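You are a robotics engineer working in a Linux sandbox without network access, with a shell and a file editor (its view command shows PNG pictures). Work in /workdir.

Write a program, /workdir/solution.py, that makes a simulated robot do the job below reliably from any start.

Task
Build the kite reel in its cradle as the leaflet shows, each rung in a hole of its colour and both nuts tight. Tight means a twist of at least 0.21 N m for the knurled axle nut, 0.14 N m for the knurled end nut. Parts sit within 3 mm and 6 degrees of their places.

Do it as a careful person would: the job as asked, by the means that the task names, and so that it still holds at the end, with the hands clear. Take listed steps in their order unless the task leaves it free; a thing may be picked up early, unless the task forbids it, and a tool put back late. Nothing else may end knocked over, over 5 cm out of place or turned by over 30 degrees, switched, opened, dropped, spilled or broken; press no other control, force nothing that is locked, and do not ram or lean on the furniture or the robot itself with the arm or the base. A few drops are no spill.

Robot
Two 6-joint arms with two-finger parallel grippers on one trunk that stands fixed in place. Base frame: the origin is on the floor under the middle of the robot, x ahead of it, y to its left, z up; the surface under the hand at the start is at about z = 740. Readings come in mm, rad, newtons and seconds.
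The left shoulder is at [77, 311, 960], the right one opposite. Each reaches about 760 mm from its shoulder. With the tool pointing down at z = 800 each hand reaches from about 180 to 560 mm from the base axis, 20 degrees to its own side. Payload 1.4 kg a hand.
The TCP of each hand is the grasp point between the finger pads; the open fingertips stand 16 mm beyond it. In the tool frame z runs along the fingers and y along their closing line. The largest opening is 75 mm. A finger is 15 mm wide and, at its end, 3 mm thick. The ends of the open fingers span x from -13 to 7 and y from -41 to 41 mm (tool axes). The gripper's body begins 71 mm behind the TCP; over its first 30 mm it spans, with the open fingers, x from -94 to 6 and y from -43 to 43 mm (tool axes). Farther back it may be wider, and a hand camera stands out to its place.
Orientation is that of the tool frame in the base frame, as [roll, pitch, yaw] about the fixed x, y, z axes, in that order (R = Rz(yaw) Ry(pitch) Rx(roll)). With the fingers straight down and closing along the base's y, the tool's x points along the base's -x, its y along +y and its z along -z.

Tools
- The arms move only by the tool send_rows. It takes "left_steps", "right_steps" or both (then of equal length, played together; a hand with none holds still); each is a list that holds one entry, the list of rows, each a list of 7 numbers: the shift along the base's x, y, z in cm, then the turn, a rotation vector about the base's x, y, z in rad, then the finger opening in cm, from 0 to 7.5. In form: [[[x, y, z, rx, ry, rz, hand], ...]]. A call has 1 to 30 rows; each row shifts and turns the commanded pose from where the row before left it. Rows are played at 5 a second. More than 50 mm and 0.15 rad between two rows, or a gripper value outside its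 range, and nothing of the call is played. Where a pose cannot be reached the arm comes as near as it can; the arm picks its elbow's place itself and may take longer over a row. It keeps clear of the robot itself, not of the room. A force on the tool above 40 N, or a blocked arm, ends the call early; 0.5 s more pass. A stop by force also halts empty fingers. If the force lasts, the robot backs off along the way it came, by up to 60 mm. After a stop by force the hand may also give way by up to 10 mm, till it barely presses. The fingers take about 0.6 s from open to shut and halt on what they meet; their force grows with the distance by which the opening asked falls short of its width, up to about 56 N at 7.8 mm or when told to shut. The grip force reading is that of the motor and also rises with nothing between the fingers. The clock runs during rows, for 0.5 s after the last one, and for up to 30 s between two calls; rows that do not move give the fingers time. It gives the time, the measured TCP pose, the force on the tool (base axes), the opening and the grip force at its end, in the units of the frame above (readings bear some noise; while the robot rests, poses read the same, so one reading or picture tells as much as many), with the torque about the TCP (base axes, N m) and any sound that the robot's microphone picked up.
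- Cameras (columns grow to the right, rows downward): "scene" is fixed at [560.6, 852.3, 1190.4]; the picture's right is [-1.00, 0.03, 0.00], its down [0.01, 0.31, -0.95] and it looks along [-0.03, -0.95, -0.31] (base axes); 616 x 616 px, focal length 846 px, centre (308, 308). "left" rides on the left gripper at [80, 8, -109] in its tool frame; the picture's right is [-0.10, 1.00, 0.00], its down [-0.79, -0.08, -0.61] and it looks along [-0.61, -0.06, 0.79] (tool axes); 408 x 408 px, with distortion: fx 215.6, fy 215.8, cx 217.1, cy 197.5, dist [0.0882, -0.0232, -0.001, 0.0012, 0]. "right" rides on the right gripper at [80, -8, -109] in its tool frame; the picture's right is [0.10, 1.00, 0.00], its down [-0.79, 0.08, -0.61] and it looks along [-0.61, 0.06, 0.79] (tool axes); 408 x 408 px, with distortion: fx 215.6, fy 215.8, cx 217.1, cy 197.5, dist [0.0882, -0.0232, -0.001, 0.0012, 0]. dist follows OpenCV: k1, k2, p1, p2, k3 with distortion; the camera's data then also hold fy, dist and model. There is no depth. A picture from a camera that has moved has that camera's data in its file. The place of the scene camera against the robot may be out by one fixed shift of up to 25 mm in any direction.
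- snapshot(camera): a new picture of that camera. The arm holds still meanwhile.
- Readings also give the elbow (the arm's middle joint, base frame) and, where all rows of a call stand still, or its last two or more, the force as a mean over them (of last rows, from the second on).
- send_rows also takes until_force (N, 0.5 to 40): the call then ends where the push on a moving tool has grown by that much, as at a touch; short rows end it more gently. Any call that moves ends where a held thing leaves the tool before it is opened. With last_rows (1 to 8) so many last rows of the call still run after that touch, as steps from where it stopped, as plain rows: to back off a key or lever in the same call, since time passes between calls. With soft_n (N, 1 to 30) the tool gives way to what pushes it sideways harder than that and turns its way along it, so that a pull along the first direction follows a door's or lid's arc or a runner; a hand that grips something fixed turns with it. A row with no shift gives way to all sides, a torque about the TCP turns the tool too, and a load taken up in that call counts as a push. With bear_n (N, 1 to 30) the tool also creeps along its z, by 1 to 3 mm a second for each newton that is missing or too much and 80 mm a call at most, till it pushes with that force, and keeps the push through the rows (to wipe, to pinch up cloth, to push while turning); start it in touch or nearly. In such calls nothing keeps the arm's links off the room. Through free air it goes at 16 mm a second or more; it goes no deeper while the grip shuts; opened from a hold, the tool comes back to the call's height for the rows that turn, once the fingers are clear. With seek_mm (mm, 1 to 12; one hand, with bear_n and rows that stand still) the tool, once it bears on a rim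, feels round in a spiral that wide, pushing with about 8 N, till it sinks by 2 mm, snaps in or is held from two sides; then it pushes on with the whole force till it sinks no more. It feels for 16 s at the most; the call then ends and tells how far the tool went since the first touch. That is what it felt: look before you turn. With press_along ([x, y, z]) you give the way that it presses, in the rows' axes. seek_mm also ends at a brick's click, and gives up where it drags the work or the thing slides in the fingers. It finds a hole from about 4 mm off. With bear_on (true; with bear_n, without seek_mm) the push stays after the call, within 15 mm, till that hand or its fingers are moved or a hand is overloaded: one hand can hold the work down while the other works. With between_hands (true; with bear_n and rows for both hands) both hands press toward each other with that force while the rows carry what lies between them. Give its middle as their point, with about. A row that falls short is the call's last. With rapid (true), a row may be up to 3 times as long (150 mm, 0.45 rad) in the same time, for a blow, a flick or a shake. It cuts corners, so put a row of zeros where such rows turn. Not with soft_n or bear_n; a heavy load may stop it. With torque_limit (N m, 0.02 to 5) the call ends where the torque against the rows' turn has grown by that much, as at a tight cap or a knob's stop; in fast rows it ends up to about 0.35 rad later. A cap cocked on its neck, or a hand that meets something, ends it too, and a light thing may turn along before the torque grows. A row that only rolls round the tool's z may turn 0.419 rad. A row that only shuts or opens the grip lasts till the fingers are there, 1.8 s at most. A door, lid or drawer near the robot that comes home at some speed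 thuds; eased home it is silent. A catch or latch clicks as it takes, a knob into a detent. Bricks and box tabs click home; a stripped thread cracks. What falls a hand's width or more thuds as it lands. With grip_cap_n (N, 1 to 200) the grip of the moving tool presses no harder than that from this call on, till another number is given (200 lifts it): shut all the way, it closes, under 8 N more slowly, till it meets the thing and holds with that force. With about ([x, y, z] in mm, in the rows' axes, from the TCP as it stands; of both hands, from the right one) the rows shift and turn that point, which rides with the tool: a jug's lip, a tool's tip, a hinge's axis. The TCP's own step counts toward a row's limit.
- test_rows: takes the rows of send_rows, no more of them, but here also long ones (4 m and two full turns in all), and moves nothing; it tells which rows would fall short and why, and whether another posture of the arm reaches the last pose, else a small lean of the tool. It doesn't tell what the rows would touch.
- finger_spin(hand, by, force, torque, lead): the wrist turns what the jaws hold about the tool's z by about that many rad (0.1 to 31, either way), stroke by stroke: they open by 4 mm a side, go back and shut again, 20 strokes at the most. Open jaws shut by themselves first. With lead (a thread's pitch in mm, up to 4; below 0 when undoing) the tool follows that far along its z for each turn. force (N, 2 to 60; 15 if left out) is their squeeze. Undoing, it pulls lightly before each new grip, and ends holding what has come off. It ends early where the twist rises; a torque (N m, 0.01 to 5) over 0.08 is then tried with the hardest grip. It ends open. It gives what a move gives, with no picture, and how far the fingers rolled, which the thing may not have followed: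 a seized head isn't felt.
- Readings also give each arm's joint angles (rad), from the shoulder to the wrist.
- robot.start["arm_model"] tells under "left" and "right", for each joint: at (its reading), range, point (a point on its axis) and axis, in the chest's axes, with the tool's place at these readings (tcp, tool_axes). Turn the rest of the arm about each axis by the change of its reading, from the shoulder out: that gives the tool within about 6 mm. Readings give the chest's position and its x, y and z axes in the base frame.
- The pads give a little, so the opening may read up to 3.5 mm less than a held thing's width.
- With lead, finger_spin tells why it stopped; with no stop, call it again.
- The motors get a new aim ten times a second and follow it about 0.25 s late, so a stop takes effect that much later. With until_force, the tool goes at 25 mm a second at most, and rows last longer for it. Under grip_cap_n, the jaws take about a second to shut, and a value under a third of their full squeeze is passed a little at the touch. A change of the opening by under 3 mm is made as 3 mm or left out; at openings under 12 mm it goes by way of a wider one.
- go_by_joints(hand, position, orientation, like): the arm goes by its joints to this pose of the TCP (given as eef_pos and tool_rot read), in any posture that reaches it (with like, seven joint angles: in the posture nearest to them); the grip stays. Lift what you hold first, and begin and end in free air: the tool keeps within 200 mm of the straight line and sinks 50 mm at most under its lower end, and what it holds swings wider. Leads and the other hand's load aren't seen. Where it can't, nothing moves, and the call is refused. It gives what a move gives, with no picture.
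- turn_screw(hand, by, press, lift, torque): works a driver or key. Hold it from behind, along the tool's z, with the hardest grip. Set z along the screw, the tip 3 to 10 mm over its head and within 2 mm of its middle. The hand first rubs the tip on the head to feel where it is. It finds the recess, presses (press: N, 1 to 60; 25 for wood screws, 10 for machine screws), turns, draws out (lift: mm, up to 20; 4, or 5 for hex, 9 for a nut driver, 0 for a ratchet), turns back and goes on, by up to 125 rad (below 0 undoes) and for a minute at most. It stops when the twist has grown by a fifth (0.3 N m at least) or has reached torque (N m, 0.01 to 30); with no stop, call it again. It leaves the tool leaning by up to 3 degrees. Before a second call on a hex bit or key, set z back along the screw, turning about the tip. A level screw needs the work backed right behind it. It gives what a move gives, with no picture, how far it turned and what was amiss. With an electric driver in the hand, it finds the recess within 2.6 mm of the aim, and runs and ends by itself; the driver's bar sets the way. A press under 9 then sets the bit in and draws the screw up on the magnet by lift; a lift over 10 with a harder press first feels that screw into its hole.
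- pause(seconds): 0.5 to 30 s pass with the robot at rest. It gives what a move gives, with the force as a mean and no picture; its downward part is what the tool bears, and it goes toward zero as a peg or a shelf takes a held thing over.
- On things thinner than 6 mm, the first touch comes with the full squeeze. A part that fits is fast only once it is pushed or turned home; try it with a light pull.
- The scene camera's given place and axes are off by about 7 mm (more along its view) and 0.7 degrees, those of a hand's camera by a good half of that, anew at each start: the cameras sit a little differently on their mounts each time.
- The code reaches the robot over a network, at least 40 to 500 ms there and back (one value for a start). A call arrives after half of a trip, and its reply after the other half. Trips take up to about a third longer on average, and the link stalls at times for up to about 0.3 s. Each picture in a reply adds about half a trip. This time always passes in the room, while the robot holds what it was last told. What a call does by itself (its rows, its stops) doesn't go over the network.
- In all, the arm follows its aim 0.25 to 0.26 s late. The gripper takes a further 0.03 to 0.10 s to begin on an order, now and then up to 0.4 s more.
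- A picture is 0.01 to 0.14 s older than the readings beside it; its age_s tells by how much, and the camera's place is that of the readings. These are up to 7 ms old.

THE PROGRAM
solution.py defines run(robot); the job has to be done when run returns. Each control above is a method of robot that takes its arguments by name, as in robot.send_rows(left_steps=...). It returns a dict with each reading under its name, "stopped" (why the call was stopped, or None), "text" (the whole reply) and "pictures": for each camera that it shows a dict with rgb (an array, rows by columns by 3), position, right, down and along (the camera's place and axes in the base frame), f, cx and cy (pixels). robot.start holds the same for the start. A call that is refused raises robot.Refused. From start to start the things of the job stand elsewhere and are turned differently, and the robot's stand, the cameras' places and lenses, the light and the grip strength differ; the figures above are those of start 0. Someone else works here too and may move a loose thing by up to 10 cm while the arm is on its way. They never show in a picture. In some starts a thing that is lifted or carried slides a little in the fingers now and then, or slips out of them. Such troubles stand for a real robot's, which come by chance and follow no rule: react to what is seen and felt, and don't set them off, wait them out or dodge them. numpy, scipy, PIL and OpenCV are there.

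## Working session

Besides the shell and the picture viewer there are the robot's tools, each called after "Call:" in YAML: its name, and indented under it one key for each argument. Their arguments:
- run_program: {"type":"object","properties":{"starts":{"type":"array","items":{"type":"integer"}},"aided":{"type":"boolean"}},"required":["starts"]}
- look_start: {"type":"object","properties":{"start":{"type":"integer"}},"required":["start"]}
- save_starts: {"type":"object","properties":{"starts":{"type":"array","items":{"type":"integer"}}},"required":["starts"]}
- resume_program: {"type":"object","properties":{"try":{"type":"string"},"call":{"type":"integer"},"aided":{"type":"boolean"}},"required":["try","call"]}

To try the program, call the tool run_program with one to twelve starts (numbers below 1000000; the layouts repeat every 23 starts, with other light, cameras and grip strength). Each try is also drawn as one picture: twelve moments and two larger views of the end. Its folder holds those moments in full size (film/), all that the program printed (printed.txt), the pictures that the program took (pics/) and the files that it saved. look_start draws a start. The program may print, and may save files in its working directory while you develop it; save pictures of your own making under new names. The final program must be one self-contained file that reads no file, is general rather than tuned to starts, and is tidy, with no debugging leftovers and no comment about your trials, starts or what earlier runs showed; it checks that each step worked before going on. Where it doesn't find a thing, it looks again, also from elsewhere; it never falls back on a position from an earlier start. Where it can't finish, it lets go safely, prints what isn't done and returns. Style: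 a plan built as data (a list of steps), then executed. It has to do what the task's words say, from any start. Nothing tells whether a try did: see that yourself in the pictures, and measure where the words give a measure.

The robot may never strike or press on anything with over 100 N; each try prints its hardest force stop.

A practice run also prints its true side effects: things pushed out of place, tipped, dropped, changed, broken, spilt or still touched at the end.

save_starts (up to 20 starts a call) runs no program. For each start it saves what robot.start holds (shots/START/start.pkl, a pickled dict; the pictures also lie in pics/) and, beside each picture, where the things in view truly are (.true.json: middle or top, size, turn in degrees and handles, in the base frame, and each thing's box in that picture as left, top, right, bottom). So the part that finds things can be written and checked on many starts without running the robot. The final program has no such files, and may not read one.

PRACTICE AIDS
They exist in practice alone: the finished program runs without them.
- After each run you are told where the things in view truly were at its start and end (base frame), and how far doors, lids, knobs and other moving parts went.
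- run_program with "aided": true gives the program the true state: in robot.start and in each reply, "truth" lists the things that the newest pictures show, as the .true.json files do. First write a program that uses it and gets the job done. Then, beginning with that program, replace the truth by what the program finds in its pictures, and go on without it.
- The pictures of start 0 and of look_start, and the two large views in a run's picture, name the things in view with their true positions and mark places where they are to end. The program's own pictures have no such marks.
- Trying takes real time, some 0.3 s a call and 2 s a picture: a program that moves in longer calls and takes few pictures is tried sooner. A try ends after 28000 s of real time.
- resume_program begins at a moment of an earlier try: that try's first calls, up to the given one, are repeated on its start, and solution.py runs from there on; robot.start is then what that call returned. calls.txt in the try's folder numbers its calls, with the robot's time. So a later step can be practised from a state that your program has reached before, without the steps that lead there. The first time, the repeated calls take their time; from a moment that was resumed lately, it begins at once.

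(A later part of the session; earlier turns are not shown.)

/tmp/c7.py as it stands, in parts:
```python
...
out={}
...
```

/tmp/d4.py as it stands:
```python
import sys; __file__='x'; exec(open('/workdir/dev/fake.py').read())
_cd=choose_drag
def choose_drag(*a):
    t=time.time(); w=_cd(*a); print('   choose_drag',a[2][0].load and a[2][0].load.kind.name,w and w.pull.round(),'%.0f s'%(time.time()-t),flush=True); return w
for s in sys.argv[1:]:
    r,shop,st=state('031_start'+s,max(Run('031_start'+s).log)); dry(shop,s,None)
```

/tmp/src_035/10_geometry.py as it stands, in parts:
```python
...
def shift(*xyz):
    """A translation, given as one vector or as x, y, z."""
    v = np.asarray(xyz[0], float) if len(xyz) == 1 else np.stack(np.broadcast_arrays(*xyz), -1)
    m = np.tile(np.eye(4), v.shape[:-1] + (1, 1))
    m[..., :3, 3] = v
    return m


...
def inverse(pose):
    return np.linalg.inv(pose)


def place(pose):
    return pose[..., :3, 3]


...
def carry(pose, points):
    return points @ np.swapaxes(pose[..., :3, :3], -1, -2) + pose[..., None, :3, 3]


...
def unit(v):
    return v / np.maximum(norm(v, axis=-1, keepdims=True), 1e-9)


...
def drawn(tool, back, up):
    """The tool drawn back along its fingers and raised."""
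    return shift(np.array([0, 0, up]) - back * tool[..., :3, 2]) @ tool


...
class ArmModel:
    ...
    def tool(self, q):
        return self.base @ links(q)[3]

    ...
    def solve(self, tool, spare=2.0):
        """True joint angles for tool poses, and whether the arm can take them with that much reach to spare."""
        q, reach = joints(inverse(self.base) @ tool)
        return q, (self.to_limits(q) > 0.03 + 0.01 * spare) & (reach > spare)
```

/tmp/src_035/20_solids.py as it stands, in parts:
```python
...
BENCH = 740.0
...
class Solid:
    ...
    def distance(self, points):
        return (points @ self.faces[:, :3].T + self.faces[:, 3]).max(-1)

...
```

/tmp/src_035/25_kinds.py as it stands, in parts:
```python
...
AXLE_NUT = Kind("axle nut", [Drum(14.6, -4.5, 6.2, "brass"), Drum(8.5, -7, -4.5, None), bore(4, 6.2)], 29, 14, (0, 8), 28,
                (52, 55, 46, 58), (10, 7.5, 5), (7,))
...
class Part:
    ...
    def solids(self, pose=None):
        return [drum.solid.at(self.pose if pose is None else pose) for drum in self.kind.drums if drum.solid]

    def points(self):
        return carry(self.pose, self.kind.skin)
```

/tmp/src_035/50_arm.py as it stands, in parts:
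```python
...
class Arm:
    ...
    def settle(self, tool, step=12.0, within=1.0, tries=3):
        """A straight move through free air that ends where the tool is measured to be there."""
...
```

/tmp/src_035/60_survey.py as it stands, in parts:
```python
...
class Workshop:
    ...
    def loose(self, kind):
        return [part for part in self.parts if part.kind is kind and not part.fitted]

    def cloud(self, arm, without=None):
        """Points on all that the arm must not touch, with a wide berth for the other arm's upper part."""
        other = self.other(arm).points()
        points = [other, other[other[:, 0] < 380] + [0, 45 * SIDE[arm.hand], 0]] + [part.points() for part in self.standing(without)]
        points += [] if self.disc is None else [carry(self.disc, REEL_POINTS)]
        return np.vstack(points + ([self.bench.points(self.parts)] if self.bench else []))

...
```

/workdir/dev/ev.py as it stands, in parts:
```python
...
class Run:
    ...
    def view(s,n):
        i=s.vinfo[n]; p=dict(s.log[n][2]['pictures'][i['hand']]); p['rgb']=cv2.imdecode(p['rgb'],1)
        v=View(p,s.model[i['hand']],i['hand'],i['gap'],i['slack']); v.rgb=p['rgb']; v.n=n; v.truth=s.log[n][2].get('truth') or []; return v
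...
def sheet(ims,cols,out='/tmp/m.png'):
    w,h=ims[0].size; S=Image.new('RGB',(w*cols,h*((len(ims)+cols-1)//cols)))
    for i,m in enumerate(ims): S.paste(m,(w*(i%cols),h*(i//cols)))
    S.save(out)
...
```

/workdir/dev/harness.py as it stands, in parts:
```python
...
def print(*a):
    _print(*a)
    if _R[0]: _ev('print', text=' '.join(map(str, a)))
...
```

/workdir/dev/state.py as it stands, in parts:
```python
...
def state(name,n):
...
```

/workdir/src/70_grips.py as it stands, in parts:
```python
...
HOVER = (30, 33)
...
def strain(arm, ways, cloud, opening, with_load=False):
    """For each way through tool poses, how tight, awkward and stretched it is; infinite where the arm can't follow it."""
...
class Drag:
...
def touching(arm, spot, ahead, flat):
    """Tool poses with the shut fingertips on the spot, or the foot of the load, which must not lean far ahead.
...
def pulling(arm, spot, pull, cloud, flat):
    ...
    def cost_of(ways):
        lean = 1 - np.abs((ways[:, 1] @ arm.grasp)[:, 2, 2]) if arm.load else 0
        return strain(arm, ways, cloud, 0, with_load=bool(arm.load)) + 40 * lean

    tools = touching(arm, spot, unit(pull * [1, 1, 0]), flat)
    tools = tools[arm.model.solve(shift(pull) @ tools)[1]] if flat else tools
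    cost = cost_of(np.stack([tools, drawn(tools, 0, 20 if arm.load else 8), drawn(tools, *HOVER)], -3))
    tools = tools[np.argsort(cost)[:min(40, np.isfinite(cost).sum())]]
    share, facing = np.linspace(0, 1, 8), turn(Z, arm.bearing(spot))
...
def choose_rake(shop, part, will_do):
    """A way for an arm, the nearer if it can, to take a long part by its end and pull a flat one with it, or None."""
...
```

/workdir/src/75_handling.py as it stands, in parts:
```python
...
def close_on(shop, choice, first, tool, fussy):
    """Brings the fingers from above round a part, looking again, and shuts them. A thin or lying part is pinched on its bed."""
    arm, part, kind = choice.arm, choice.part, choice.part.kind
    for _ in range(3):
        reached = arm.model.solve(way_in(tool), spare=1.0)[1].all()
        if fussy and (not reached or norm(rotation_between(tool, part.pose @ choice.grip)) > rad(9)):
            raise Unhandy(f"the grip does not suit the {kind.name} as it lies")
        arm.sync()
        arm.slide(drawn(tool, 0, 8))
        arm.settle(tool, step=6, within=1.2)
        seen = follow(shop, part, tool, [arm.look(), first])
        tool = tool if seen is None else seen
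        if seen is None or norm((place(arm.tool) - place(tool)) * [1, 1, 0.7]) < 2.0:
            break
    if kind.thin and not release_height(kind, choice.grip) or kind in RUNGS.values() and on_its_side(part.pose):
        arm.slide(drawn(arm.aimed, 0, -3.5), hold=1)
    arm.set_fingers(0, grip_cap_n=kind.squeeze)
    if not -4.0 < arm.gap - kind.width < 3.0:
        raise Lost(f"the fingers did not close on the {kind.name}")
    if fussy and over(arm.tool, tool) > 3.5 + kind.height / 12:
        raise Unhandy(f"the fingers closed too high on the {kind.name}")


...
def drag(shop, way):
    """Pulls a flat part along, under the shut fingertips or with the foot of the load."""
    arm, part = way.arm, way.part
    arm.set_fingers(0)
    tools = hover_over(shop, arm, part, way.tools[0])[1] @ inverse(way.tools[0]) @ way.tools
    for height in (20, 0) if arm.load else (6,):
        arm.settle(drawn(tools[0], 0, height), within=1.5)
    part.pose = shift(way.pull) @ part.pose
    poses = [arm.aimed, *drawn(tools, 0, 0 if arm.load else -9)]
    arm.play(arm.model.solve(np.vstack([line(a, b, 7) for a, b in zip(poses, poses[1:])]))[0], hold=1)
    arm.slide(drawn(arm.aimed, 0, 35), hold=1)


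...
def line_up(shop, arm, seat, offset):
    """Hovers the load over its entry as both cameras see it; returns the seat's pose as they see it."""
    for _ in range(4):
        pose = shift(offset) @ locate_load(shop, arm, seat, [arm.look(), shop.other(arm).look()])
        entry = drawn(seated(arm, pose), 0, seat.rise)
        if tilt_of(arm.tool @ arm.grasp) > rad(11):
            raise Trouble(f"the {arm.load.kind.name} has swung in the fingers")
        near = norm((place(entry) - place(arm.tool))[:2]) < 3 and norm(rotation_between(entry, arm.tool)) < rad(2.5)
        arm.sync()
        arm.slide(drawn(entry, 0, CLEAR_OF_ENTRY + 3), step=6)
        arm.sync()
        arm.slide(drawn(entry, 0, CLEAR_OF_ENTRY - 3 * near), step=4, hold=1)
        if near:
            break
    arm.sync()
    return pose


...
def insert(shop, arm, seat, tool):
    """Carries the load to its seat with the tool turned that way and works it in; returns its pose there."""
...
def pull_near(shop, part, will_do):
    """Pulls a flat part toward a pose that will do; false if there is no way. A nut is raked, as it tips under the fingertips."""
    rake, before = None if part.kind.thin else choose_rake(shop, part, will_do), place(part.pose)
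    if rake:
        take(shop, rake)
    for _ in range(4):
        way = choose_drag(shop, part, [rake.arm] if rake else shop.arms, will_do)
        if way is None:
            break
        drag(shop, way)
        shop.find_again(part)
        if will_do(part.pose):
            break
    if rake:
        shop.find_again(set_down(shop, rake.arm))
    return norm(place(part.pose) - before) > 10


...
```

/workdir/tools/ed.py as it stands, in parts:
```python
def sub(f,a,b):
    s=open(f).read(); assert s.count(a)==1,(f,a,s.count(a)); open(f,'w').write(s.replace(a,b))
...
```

View /workdir/runs/035_start201/film.png

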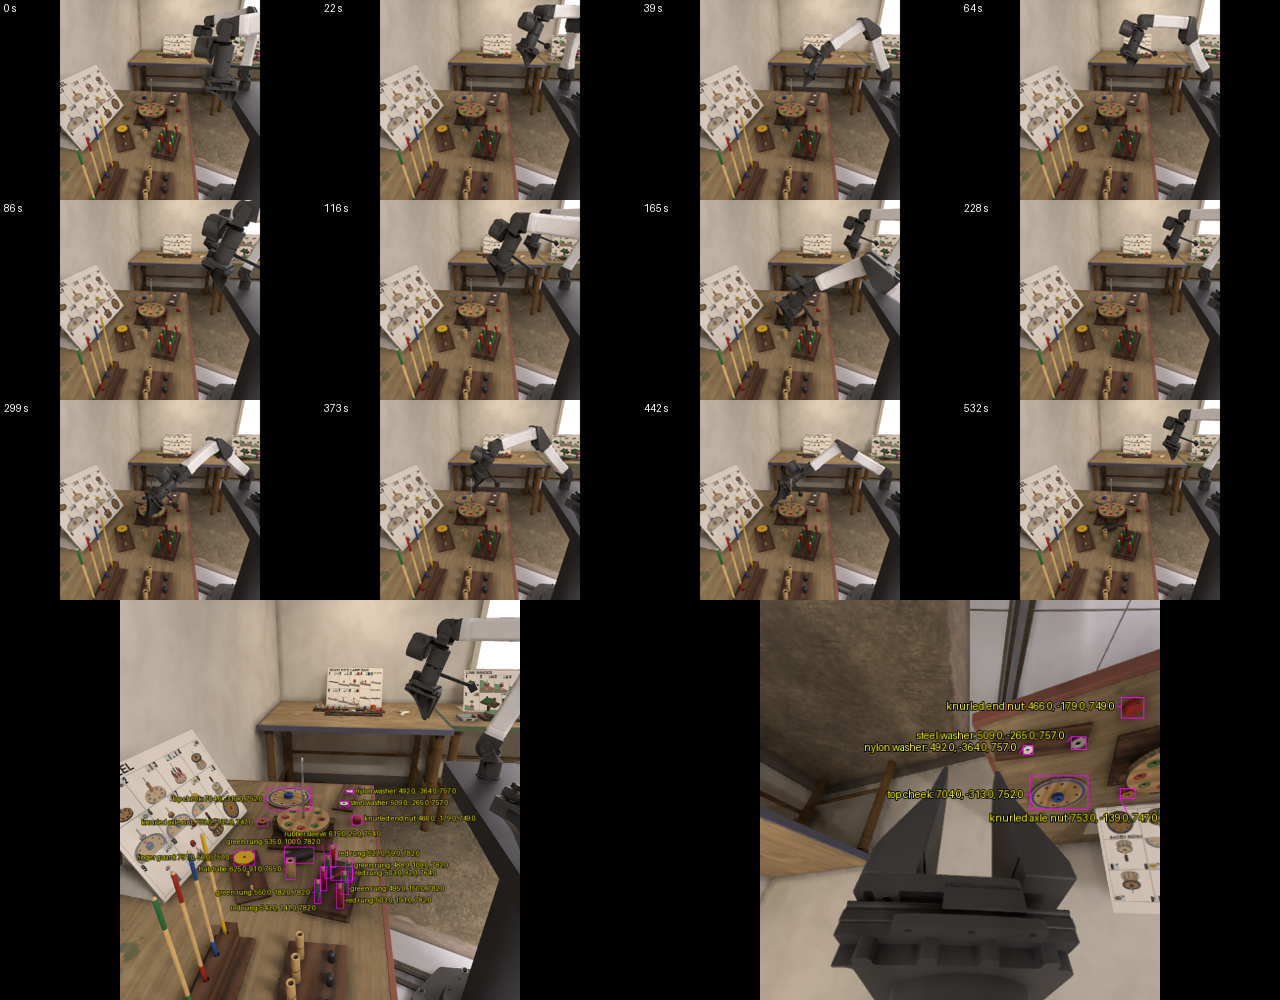

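```bash
cd /workdir && cat > /tmp/d7.py <<'E'
import sys; __file__='x'; exec(open('/workdir/dev/state.py').read())
ims=[]
for s,ns in ((201,(119,120,132,145,148,161)),(155,(78,79))):
  for n in ns:
    r,shop,st=state('035_start%d'%s,n); a=[a for a in shop.arms if a.load][0]; nut=shop.loose(AXLE_NUT)[0]
    F=[e for e in r.ev if e['what']=='found' and e['n']<n and e['parts'][0][0]=='axle nut']
    if F: nut.pose=F[-1]['parts'][0][1]
    a.gap=26; cloud=shop.cloud(a,nut); out=[]
    for k,sol in enumerate(a.solids()):
        d=sol.distance(carry(inverse(a.tool),cloud)); out.append((k,round(d.min(),1),cloud[d.argmin()].round().tolist()))
    held=a.tool@a.grasp
    print(s,n,[o for o in out if o[1]<12],'low',[round(carry(a.tool,sol.corners)[:,2].min()-BENCH) for sol in a.solids()],'to nut %.1f'%a.solids()[6].distance(carry(inverse(a.tool),nut.points())).min(),'foot-nut',carry(held,np.array([[0,0,-35.]]))[0]-place(nut.pose),'axis',held[:3,2].round(2).tolist())
r=Run('035_start201')
for n in (77,114,128,143,159): 
    if n in r.vinfo: ims.append(Image.fromarray(r.view(n).rgb).rotate(180))
r=Run('035_start155'); ims.append(Image.fromarray(r.view(75).rgb).rotate(180))
sheet(ims,3)
E
python /tmp/d7.py
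```

```text
201 119 [(2, np.float64(11.4), [641.0, -105.0, 886.0]), (4, np.float64(4.7), [654.0, -177.0, 785.0]), (5, np.float64(6.4), [654.0, -177.0, 793.0])] low [63, 67, 88, 116, 23, 34, 9] to nut 7.6 foot-nut [14.  33.5  6.6] axis [-0.33, -0.09, 0.94]
201 120 [(0, np.float64(-1.5), [697.0, -149.0, 793.0]), (6, np.float64(-1.3), [724.0, -144.0, 753.0])] low [42, 43, 76, 105, 11, 20, -14] to nut 12.3 foot-nut [-29.3 -24.  -18.1] axis [-0.21, -0.14, 0.97]
201 132 [(4, np.float64(4.4), [632.0, -192.0, 753.0]), (5, np.float64(5.3), [645.0, -178.0, 793.0])] low [56, 60, 81, 109, 17, 27, 2] to nut 4.8 foot-nut [15.5 30.3 -0.5] axis [-0.34, -0.01, 0.94]
201 145 [(4, np.float64(5.3), [645.0, -178.0, 793.0]), (5, np.float64(8.3), [645.0, -178.0, 793.0])] low [83, 84, 112, 139, 40, 50, 27] to nut 12.2 foot-nut [17.8 30.  24.3] axis [-0.29, -0.14, 0.95]
201 148 [(4, np.float64(4.2), [624.0, -192.0, 753.0]), (5, np.float64(7.4), [645.0, -178.0, 793.0])] low [61, 61, 89, 116, 17, 28, 5] to nut 6.1 foot-nut [16.  31.7  1.7] axis [-0.29, -0.14, 0.95]
201 161 [(4, np.float64(6.0), [645.0, -178.0, 769.0]), (5, np.float64(8.1), [645.0, -178.0, 793.0])] low [59, 61, 88, 116, 21, 31, 4] to nut 7.2 foot-nut [14.7 33.2  0.4] axis [-0.29, -0.08, 0.95]
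155 78 [(4, np.float64(2.3), [637.0, 75.0, 746.0]), (5, np.float64(9.6), [637.0, 75.0, 751.0])] low [55, 53, 76, 102, 2, 13, 4] to nut 6.7 foot-nut [ 8.6 33.4  3.6] axis [-0.49, 0.24, 0.84]
155 79 [(1, np.float64(10.6), [710.0, -92.0, 793.0]), (4, np.float64(6.1), [628.0, -16.0, 753.0]), (5, np.float64(10.5), [628.0, -16.0, 753.0])] low [60, 59, 80, 105, 4, 15, 10] to nut -1.3 foot-nut [ -1.7 -15.7   9.7] axis [-0.5, 0.24, 0.83]
```

View /tmp/m.png

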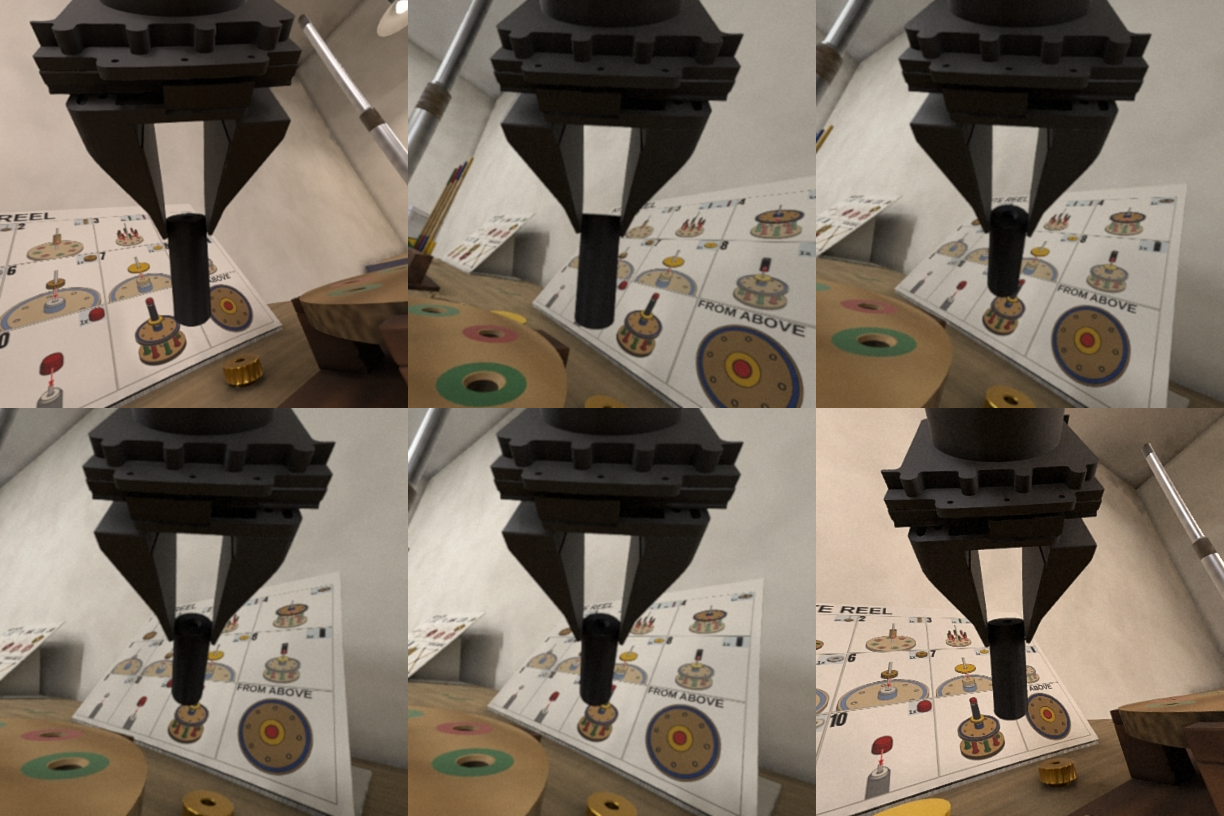

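```bash
cd /workdir && python - <<'E'
import sys; sys.path.insert(0,'tools')
from ed import *
f='src/70_grips.py'
sub(f,'''        return strain(arm, ways, cloud, 0, with_load=bool(arm.load)) + 40 * lean

    tools = touching(arm, spot, unit(pull * [1, 1, 0]), flat)
    tools = tools[arm.model.solve(shift(pull) @ tools)[1]] if flat else tools
    cost = cost_of(np.stack([tools, drawn(tools, 0, 20 if arm.load else 8), drawn(tools, *HOVER)], -3))
''','''        return strain(arm, ways, cloud, 0, with_load=bool(arm.load)) + (8 if flat else 40) * lean

    tools = touching(arm, spot, unit(pull * [1, 1, 0]), flat)
    cost = cost_of(np.stack([shift(pull * flat) @ tools, drawn(tools, 0, 20 if arm.load else 8), drawn(tools, *HOVER)], -3))
''')
f='src/75_handling.py'
sub(f,'''    for height in (20, 0) if arm.load else (6,):
        arm.settle(drawn(tools[0], 0, height), within=1.5)
''','''    arm.settle(drawn(tools[0], 0, 20 if arm.load else 6), within=1.5, tries=2 if arm.load else 3)
''')
sub(f,'''    rake, before = None if part.kind.thin else choose_rake(shop, part, will_do), place(part.pose)
''','''    rake, before = None if part.kind.thin else choose_rake(shop, part, will_do), part.pose
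''')
sub(f,'''    return norm(place(part.pose) - before) > 10
''','''    return bool(rake) or part.pose is not before
''')
sub(f,'''    for _ in range(3):
        if part.kind.height >= 20 or''','''    for _ in range(4):
        if part.kind.height >= 20 or''')
E
sed -n '/^def drag/,/^def watch/p' src/75_handling.py
sed 's/\[-1,11\]/[-1]/' /tmp/b11.py > /tmp/d4.py
(timeout 400 python /tmp/d4.py 178 > /tmp/d3_0.txt 2>&1 & timeout 400 python /tmp/d4.py 155 > /tmp/d3_1.txt 2>&1; wait); cat /tmp/d3_0.txt /tmp/d3_1.txt
```

```text
def drag(shop, way):
    """Pulls a flat part along, under the shut fingertips or with the foot of the load."""
    arm, part = way.arm, way.part
    arm.set_fingers(0)
    tools = hover_over(shop, arm, part, way.tools[0])[1] @ inverse(way.tools[0]) @ way.tools
    arm.settle(drawn(tools[0], 0, 20 if arm.load else 6), within=1.5, tries=2 if arm.load else 3)
    part.pose = shift(way.pull) @ part.pose
    poses = [arm.aimed, *drawn(tools, 0, 0 if arm.load else -9)]
    arm.play(arm.model.solve(np.vstack([line(a, b, 7) for a, b in zip(poses, poses[1:])]))[0], hold=1)
    arm.slide(drawn(arm.aimed, 0, 35), hold=1)


def watch(shop, arm, mark):
   choose_drag rubber sleeve None 19 s
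   choose_drag red rung None 24 s
   choose_drag green rung None 21 s
   choose_drag rubber sleeve None 8 s
   choose_drag red rung None 7 s
   choose_drag green rung None 8 s
   choose_drag rubber sleeve [-15. -48.   0.] 17 s
   choose_drag rubber sleeve [-15. -48.   0.] 17 s
   drag axle nut left [-15. -48.   0.] [-16.  87.  36.] ('rubber sleeve', array([62., 62.]), array([-0.4,  1.4,  0.6, -0.2, -0.2, -1.4]))
   choose_drag rubber sleeve None 8 s
   relay rubber sleeve left [640.  22. 775.] [640.  22. 775.]
   choose_drag rubber sleeve [-14. -48.   0.] 8 s
   choose_drag rubber sleeve [-14. -48.   0.] 8 s
   drag axle nut right [-14. -48.   0.] [-9. 23. 53.] ('rubber sleeve', array([19., 19.]), array([ 0.2,  1.3,  0.6, -0.3, -0.4, -0.2]))
   relay rubber sleeve right [640.  22. 775.] [640.  22. 775.]
   choose_drag None None 14 s
178 -1:36 total 106 s 36 calls 6 pics cpu 178
   choose_drag rubber sleeve None 20 s
   choose_drag red rung None 24 s
   choose_drag green rung None 22 s
   choose_drag rubber sleeve None 9 s
   choose_drag red rung None 8 s
   choose_drag green rung None 10 s
   choose_drag rubber sleeve [-15. -48.   0.] 15 s
   choose_drag rubber sleeve [-15. -48.   0.] 17 s
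   drag axle nut left [-15. -48.   0.] [-16.  87.  36.] ('rubber sleeve', array([62., 62.]), array([-0.4,  1.4,  0.6, -0.2, -0.2, -1.4]))
   choose_drag rubber sleeve None 11 s
   relay rubber sleeve left [636.  20. 775.] [636.  20. 775.]
   choose_drag rubber sleeve [-37. -93.   0.] 10 s
   choose_drag rubber sleeve [-37. -93.   0.] 8 s
   drag axle nut right [-37. -93.   0.] [-4. 23. 53.] ('rubber sleeve', array([16.,  7.]), array([ 0.2,  1.4,  0.5, -0.1, -0.4, -0.2]))
   relay rubber sleeve right [636.  20. 775.] [636.  20. 775.]
   choose_drag None None 11 s
155 -1:36 total 106 s 36 calls 6 pics cpu 182
```

```bash
cd /workdir && cat dev/cfg.json && ls src && wc -l src/* && diff -r src /tmp/src_035 | head -300
```

```text
{"until":0,"once":1}
00_head.py
10_geometry.py
20_solids.py
25_kinds.py
30_vision.py
35_fit.py
40_find.py
50_arm.py
60_survey.py
70_grips.py
75_handling.py
80_plan.py
90_run.py
    17 src/00_head.py
   163 src/10_geometry.py
   135 src/20_solids.py
    67 src/25_kinds.py
   102 src/30_vision.py
   225 src/35_fit.py
   224 src/40_find.py
   270 src/50_arm.py
   206 src/60_survey.py
   252 src/70_grips.py
   438 src/75_handling.py
   117 src/80_plan.py
    48 src/90_run.py
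  2264 total
diff -r src/70_grips.py /tmp/src_035/70_grips.py
11d10
< NUDGE = 50.0
172,177c171,174
< def touching(arm, spot, ahead, flat):
<     """Tool poses with the shut fingertips on the spot, or the foot of the load, which must not lean far ahead.
< 
<     A load that may lie flat reaches farther."""
<     spans = ((-40, 40), (55, 90), (-90, 90) if flat else (-50, 50)) if arm.load else ((-60, 60), (40, 70), (-105, 105))
<     sway, tilt, roll = (rad(RANDOM.uniform(*span, 15000 if flat else 6000)) for span in spans)
---
> def touching(arm, spot, ahead):
>     """Tool poses with the shut fingertips on the spot, or the foot of the load, which must not lean far ahead."""
>     spans = ((-40, 40), (55, 90), (-50, 50)) if arm.load else ((-60, 60), (40, 70), (-105, 105))
>     sway, tilt, roll = (rad(RANDOM.uniform(*span, 6000)) for span in spans)
186c183
<     return (shift(spot - feet) @ tools)[(slope @ ahead < 0.47) & (norm(slope, axis=1) < (2.3 if flat else 1.4))]
---
>     return (shift(spot - feet) @ tools)[(slope @ ahead < 0.47) & (norm(slope, axis=1) < 1.4)]
189c186
< def pulling(arm, spot, pull, cloud, flat):
---
> def pulling(arm, spot, pull, cloud):
193c190
<         return strain(arm, ways, cloud, 0, with_load=bool(arm.load)) + (8 if flat else 40) * lean
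---
>         return strain(arm, ways, cloud, 0, with_load=bool(arm.load)) + 40 * lean
195,196c192,193
<     tools = touching(arm, spot, unit(pull * [1, 1, 0]), flat)
<     cost = cost_of(np.stack([shift(pull * flat) @ tools, drawn(tools, 0, 20 if arm.load else 8), drawn(tools, *HOVER)], -3))
---
>     tools = touching(arm, spot, unit(pull * [1, 1, 0]))
>     cost = cost_of(np.stack([tools, drawn(tools, 0, 20 if arm.load else 8), drawn(tools, *HOVER)], -3))
215c212
<     """A way to pull a flat part to a bare spot that will do, or None. With a rake, the far arm only nudges it that way."""
---
>     """A way to pull a flat part to a bare spot that will do, or None."""
225,226c222
<         taker = shop.nearest(middle) if arm.load else arm
<         cloud, out = shop.cloud(arm, part), norm((middle + pulls - place(taker.model.base))[:, :2], axis=1)
---
>         cloud, out = shop.cloud(arm, part), norm((middle + pulls - place(arm.model.base))[:, :2], axis=1)
233,234c229
<             way = pull if arm is taker else NUDGE * unit(pull)
<             ways = (pulling(arm, spot, way, cloud, arm is not taker) for spot in pulling_spots(arm, part, unit(pull * [1, 1, 0])))
---
>             ways = (pulling(arm, spot, pull, cloud) for spot in pulling_spots(arm, part, unit(pull * [1, 1, 0])))
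237c232
<                 return Drag(arm, part, tools, way)
---
>                 return Drag(arm, part, tools, pull)
242,244c237,239
<     """A way for an arm, the nearer if it can, to take a long part by its end and pull a flat one with it, or None."""
<     near = shop.nearest(place(part.pose))
<     for arm, tilts, kind in product((near, shop.other(near)), ((53, 58, 63), (35, 42)), (SLEEVE, *RUNGS.values())):
---
>     """A way for the nearest arm to take a long part by its end and pull a flat one with it, or None."""
>     arm = shop.nearest(place(part.pose))
>     for tilts, kind in product(((53, 58, 63), (35, 42)), (SLEEVE, *RUNGS.values())):
diff -r src/75_handling.py /tmp/src_035/75_handling.py
41c41
<     A part that doesn't show to an empty hand is lost, unless other views have found it there again since."""
---
>     A part that doesn't show is lost, unless other views have found it there again since."""
46c46
<     if seen is None and not arm.load and not any(norm(spot - place(part.pose)) < 4 for spot in shop.unseen):
---
>     if seen is None and not any(norm(spot - place(part.pose)) < 4 for spot in shop.unseen):
106c106,107
<     arm.settle(drawn(tools[0], 0, 20 if arm.load else 6), within=1.5, tries=2 if arm.load else 3)
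---
>     for height in (20, 0) if arm.load else (6,):
>         arm.settle(drawn(tools[0], 0, height), within=1.5)
410,411c411,412
<     """Pulls a flat part toward a pose that will do; false if there is no way. A nut is raked, as it tips under the fingertips."""
<     rake, before = None if part.kind.thin else choose_rake(shop, part, will_do), part.pose
---
>     """Pulls a flat part to a pose that will do, as far as there is a way. A nut is raked, as it tips under the fingertips."""
>     rake = None if part.kind.thin else choose_rake(shop, part, will_do)
424d424
<     return bool(rake) or part.pose is not before
429,434c429,430
<     def will_do(pose):
<         return handy(shop, part.kind, None, pose) or suits(pose)
< 
<     for _ in range(4):
<         if part.kind.height >= 20 or choose(shop, [part]) or suits(part.pose) or not pull_near(shop, part, will_do):
<             break
---
>     if part.kind.height < 20 and choose(shop, [part]) is None:
>         pull_near(shop, part, lambda pose: handy(shop, part.kind, None, pose) or suits(pose))
```

```bash
cd /workdir && sh tools/build.sh harness && tail -60 solution.py && sed -n 90,135p src/75_handling.py && sed -n 400,438p src/75_handling.py
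```

```text
2367 solution.py
    if _sys._getframe(1).f_code.co_name != 'examine': _ev('fit', fn=_sys._getframe(1).f_code.co_name, views=[v.n for v in views], anchored=anchored, subjects=[
        dict(name=_name(s.drums), before=b, pose=s.pose, spread=s.spread, search=s.search, support=s.support, score=agreement(s), screens=[(x.corners.astype('f4'), x.faces.astype('f4')) for x in s.screens]) for s, b in zip(subjects, before)])
_G = globals()
_wrap(_G, 'lower', lambda r, n0, arm, goal, snags: _ev('lower', left=r, n0=n0, goal=goal, snags=snags, hand=arm.hand))
_wrap(_G, 'work_in', lambda r, n0, *a: _ev('work_in', left=r))
_wrap(_G, 'take', lambda r, n0, shop, c: _ev('take', n0=n0, hand=c.arm.hand, name=c.part.kind.name, gap=c.arm.gap, grasp=c.arm.grasp, cost=c.cost, pose=c.part.pose, grip=c.grip))
_wrap(_G, 'sits', lambda r, n0, *a, **k: _ev('sits', ok=r))
_wrap(_G, 'is_home', lambda r, n0, *a: _ev('home', ok=r))
_wrap(_G, 'tighten', lambda r, n0, *a: _ev('tighten', ok=r, n0=n0))
_wring = wring; _PROBED = set()
def wring(arm, nut, stroke, thread, firm):
    if nut.kind.name not in _PROBED and _CFG.get('probe'): _PROBED.add(nut.kind.name); _ev('probe', stopped=_wring(arm, nut, stroke, thread, True))
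    return _wring(arm, nut, stroke, thread, firm)
_wrap(_G, 'watch', lambda r, n0, *a: _ev('watch', n0=n0))
_wrap(_G, 'drag', lambda r, n0, shop, w: _ev('drag', n0=n0, tools=w.tools, pull=w.pull, name=w.part.kind.name, hand=w.arm.hand))
_wrap(_G, 'insert', lambda r, n0, *a: _ev('insert', n0=n0))
_wrap(_G, 'bring_near', lambda r, n0, shop, part, s: _ev('bring', n0=n0, name=part.kind.name))
_wrap(Workshop, 'find_again', lambda r, n0, shop, part: _ev('found', n0=n0, was=part.pose, parts=[(p.kind.name, p.pose) for p in shop.loose(part.kind)]))
_wrap(_G, 'put', lambda r, n0, *a: _ev('put', n0=n0))
_wrap(_G, 'set_down', lambda r, n0, *a: _ev('set_down', n0=n0))
_wrap(Workshop, 'take_stock', lambda r, n0, shop: _ev('stock', n0=n0, parts=[(p.kind.name, p.pose, p.fitted) for p in shop.parts], missing=[k.name for k in shop.missing()]))
def _state(shop):
    return dict(disc=shop.disc, bench=vars(shop.bench), parts=[(p.kind.name, p.pose, p.fitted) for p in shop.parts],
                arms={a.hand: dict(errors=a.model.errors, wood=a.model.wood, mount=a.model.read_mount, slack=a.slack, opening=a.opening) for a in shop.arms})
def _restore(robot, st):
    shop = Workshop.__new__(Workshop); shop.arms = []; shop.views = []; shop.unseen = []; shop.tried = []; shop.disc = st['disc']
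    shop.bench = BenchMap.__new__(BenchMap); vars(shop.bench).update(st['bench'])
    if 'room' in st['bench']: shop.bench.bare = vars(shop.bench).pop('room') > 0
    shop.parts = [Part({k.name: k for k in KIT}[n], p, fitted=f) for n, p, f in st['parts']]
    for h in ('right', 'left'):
        a = Arm.__new__(Arm); d = st['arms'][h]; a.robot, a.hand, a.model, a.load, a.grasp, a.slack, a.opening = robot, h, ArmModel(h), None, None, d['slack'], d['opening']
        a.model.read_mount, a.model.wood = d['mount'], d['wood']; a.model.set(d['errors']); a.note(robot.start); a.sync(); shop.arms.append(a)
    return shop
_carry_out = carry_out; _CFG = {}; _PLAN = []
class _Stop(Exception): pass
def carry_out(shop, step):
    _PLAN[:] = _PLAN or [str(s) for s in make_plan(shop.disc)]; k = _PLAN.index(str(step)) - 1
    _CK[k] = (_R[0].n, _state(shop)); _ev('step', k=k, name=str(step))
    if k >= _CFG.get('until', 99): raise _Stop()
    if k in _CFG.get('skip', ()): return
    if _CFG.get('once'): 
        try: return step.do(shop)
        except Trouble as e: print('TROUBLE', step, e); raise _Stop()
    return _carry_out(shop, step)
_run = run
def run(robot):
    _CFG.update(_BUILD_CFG); t = _tm.process_time()
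    try:
        if 'resume' in _CFG:
            n, st = _pk.load(open('/workdir/runs/%s/ckpt.pkl' % _CFG['resume'], 'rb'))[_CFG['from']]
            _R[0] = rec = _Rec(robot, n); shop = _restore(rec, st); _PLAN[:] = map(str, make_plan(_pk.load(open('/workdir/runs/%s/ckpt.pkl' % _CFG['resume'], 'rb'))[0][1]['disc']))
            if 'exec' in _CFG: exec(open(_CFG['exec']).read(), dict(_G, shop=shop, robot=rec))
            for step in make_plan(_pk.load(open('/workdir/runs/%s/ckpt.pkl' % _CFG['resume'], 'rb'))[0][1]['disc'])[_CFG['from'] + 1:]: carry_out(shop, step)
        else:
            _R[0] = rec = _Rec(robot); _run(rec)
    except _Stop: pass
    except Exception: print(_tb.format_exc()[-900:])
    print('calls', rec.n, 'cpu %.0f' % (_tm.process_time() - t), 'last step', max(_CK, default=None))
    _pk.dump(rec.log, open('log.pkl', 'wb')); _pk.dump(_EV, open('ev.pkl', 'wb')); _pk.dump(_CK, open('ckpt.pkl', 'wb'))
_BUILD_CFG = {"until":0,"once":1}
        bedded(part)
        arm.set_fingers(choice.opening)
        arm.slide(drawn(tool, *HOVER), hold=1)
        raise
    part.pose = part.pose @ turn(X, np.pi * (choice.grip[2, 0] > 0))
    grasp = inverse(arm.tool) @ part.pose
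    arm.load, arm.grasp = part, grasp if part.kind.thin else squared(grasp)
    arm.grasp[1, 3] = 0.0
    arm.slide(drawn(arm.aimed, 0, 32), step=7)


def drag(shop, way):
    """Pulls a flat part along, under the shut fingertips or with the foot of the load."""
    arm, part = way.arm, way.part
    arm.set_fingers(0)
    tools = hover_over(shop, arm, part, way.tools[0])[1] @ inverse(way.tools[0]) @ way.tools
    arm.settle(drawn(tools[0], 0, 20 if arm.load else 6), within=1.5, tries=2 if arm.load else 3)
    part.pose = shift(way.pull) @ part.pose
    poses = [arm.aimed, *drawn(tools, 0, 0 if arm.load else -9)]
    arm.play(arm.model.solve(np.vstack([line(a, b, 7) for a, b in zip(poses, poses[1:])]))[0], hold=1)
    arm.slide(drawn(arm.aimed, 0, 35), hold=1)


def watch(shop, arm, mark):
    """Brings the other arm's camera to see the load and the mark under it, across this arm's line of sight."""
    watcher, kind = shop.other(arm), arm.load.kind
    skin = kind.skin[kind.skin[:, 2] < 25 - kind.height / 2]
    rim = skin[norm(skin[:, :2], axis=1) > 0.55 * min(kind.drums[0].radius, 16)]
    rim = carry(arm.tool @ arm.grasp, rim[::1 + len(rim) // 25])
    below = mark + circle(6, count=6)
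    middle = (mark + place(arm.tool @ arm.grasp)) / 2
    watcher.set_fingers(0)
    q = watcher.viewpoints(middle + np.r_[np.eye(3), -np.eye(3)] * max(35, kind.radius), (160, 340),
                           rad([-22 if kind.thin else 10, 48 if kind is CHEEK else 35]), watcher.bearing(mark) + rad([-70, 70]), roll=0.3, count=9000)
    eyes = place(watcher.model.tool(q) @ watcher.model.mount)
    screens = [solid.at(arm.tool) for solid in hand_solids(arm.hand, arm.gap)] + shop.screens()[:-1]
    screens = [solid for solid in screens if solid.distance(mark) < 150]
    seen = [1 - np.mean([np.any([solid.hides(eyes, point, 1.0) for solid in screens], 0) for point in points], 0) for points in (rim, below)]
    rays, own = unit((eyes - mark) * [1, 1, 0]), unit((place(arm.tool @ arm.model.mount) - mark) * [1, 1, 0])
    merit = seen[0] * (seen[1] + 0.1) * np.abs(np.cross(rays, own)[:, 2]) / norm(eyes - mark, axis=1)
    merit *= np.minimum(unit(eyes - mark)[:, 2], 0.55) if kind is CHEEK else 1
    cloud = shop.cloud(watcher)
    for batch in np.array_split(q[np.argsort(-merit)], len(q) // 100 + 1) if len(q) else ():
        free = batch[watcher.clearance(batch, cloud) > 27]
        if len(free):
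            return watcher.travel(free[0], cloud)
        tool, pose = tools[cost.argmin()], shift(spot) @ HEADINGS[cost.argmin()] @ stance
        if np.isfinite(cost.min()) and (suits is None or suits(pose)):
            go_to(shop, arm, drawn(tool, 0, 20))
            arm.settle(drawn(tool, 0, 10))
            lower(arm, tool, [4])
            return bedded(let_go(arm, pose))
    raise Trouble(f"there is no room to set the {kind.name} down")


def pull_near(shop, part, will_do):
    """Pulls a flat part toward a pose that will do; false if there is no way. A nut is raked, as it tips under the fingertips."""
    rake, before = None if part.kind.thin else choose_rake(shop, part, will_do), part.pose
    if rake:
        take(shop, rake)
    for _ in range(4):
        way = choose_drag(shop, part, [rake.arm] if rake else shop.arms, will_do)
        if way is None:
            break
        drag(shop, way)
        shop.find_again(part)
        if will_do(part.pose):
            break
    if rake:
        shop.find_again(set_down(shop, rake.arm))
    return bool(rake) or part.pose is not before


def bring_near(shop, part, suits):
    """Carries a part to a pose that suits, if there is a way; a flat one that no hand can lift is pulled nearer first."""
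    def will_do(pose):
        return handy(shop, part.kind, None, pose) or suits(pose)

    for _ in range(4):
        if part.kind.height >= 20 or choose(shop, [part]) or suits(part.pose) or not pull_near(shop, part, will_do):
            break
    choice = None if suits(part.pose) else choose(shop, [part])
    if choice:
        take(shop, choice)
        shop.find_again(set_down(shop, choice.arm, suits))
```

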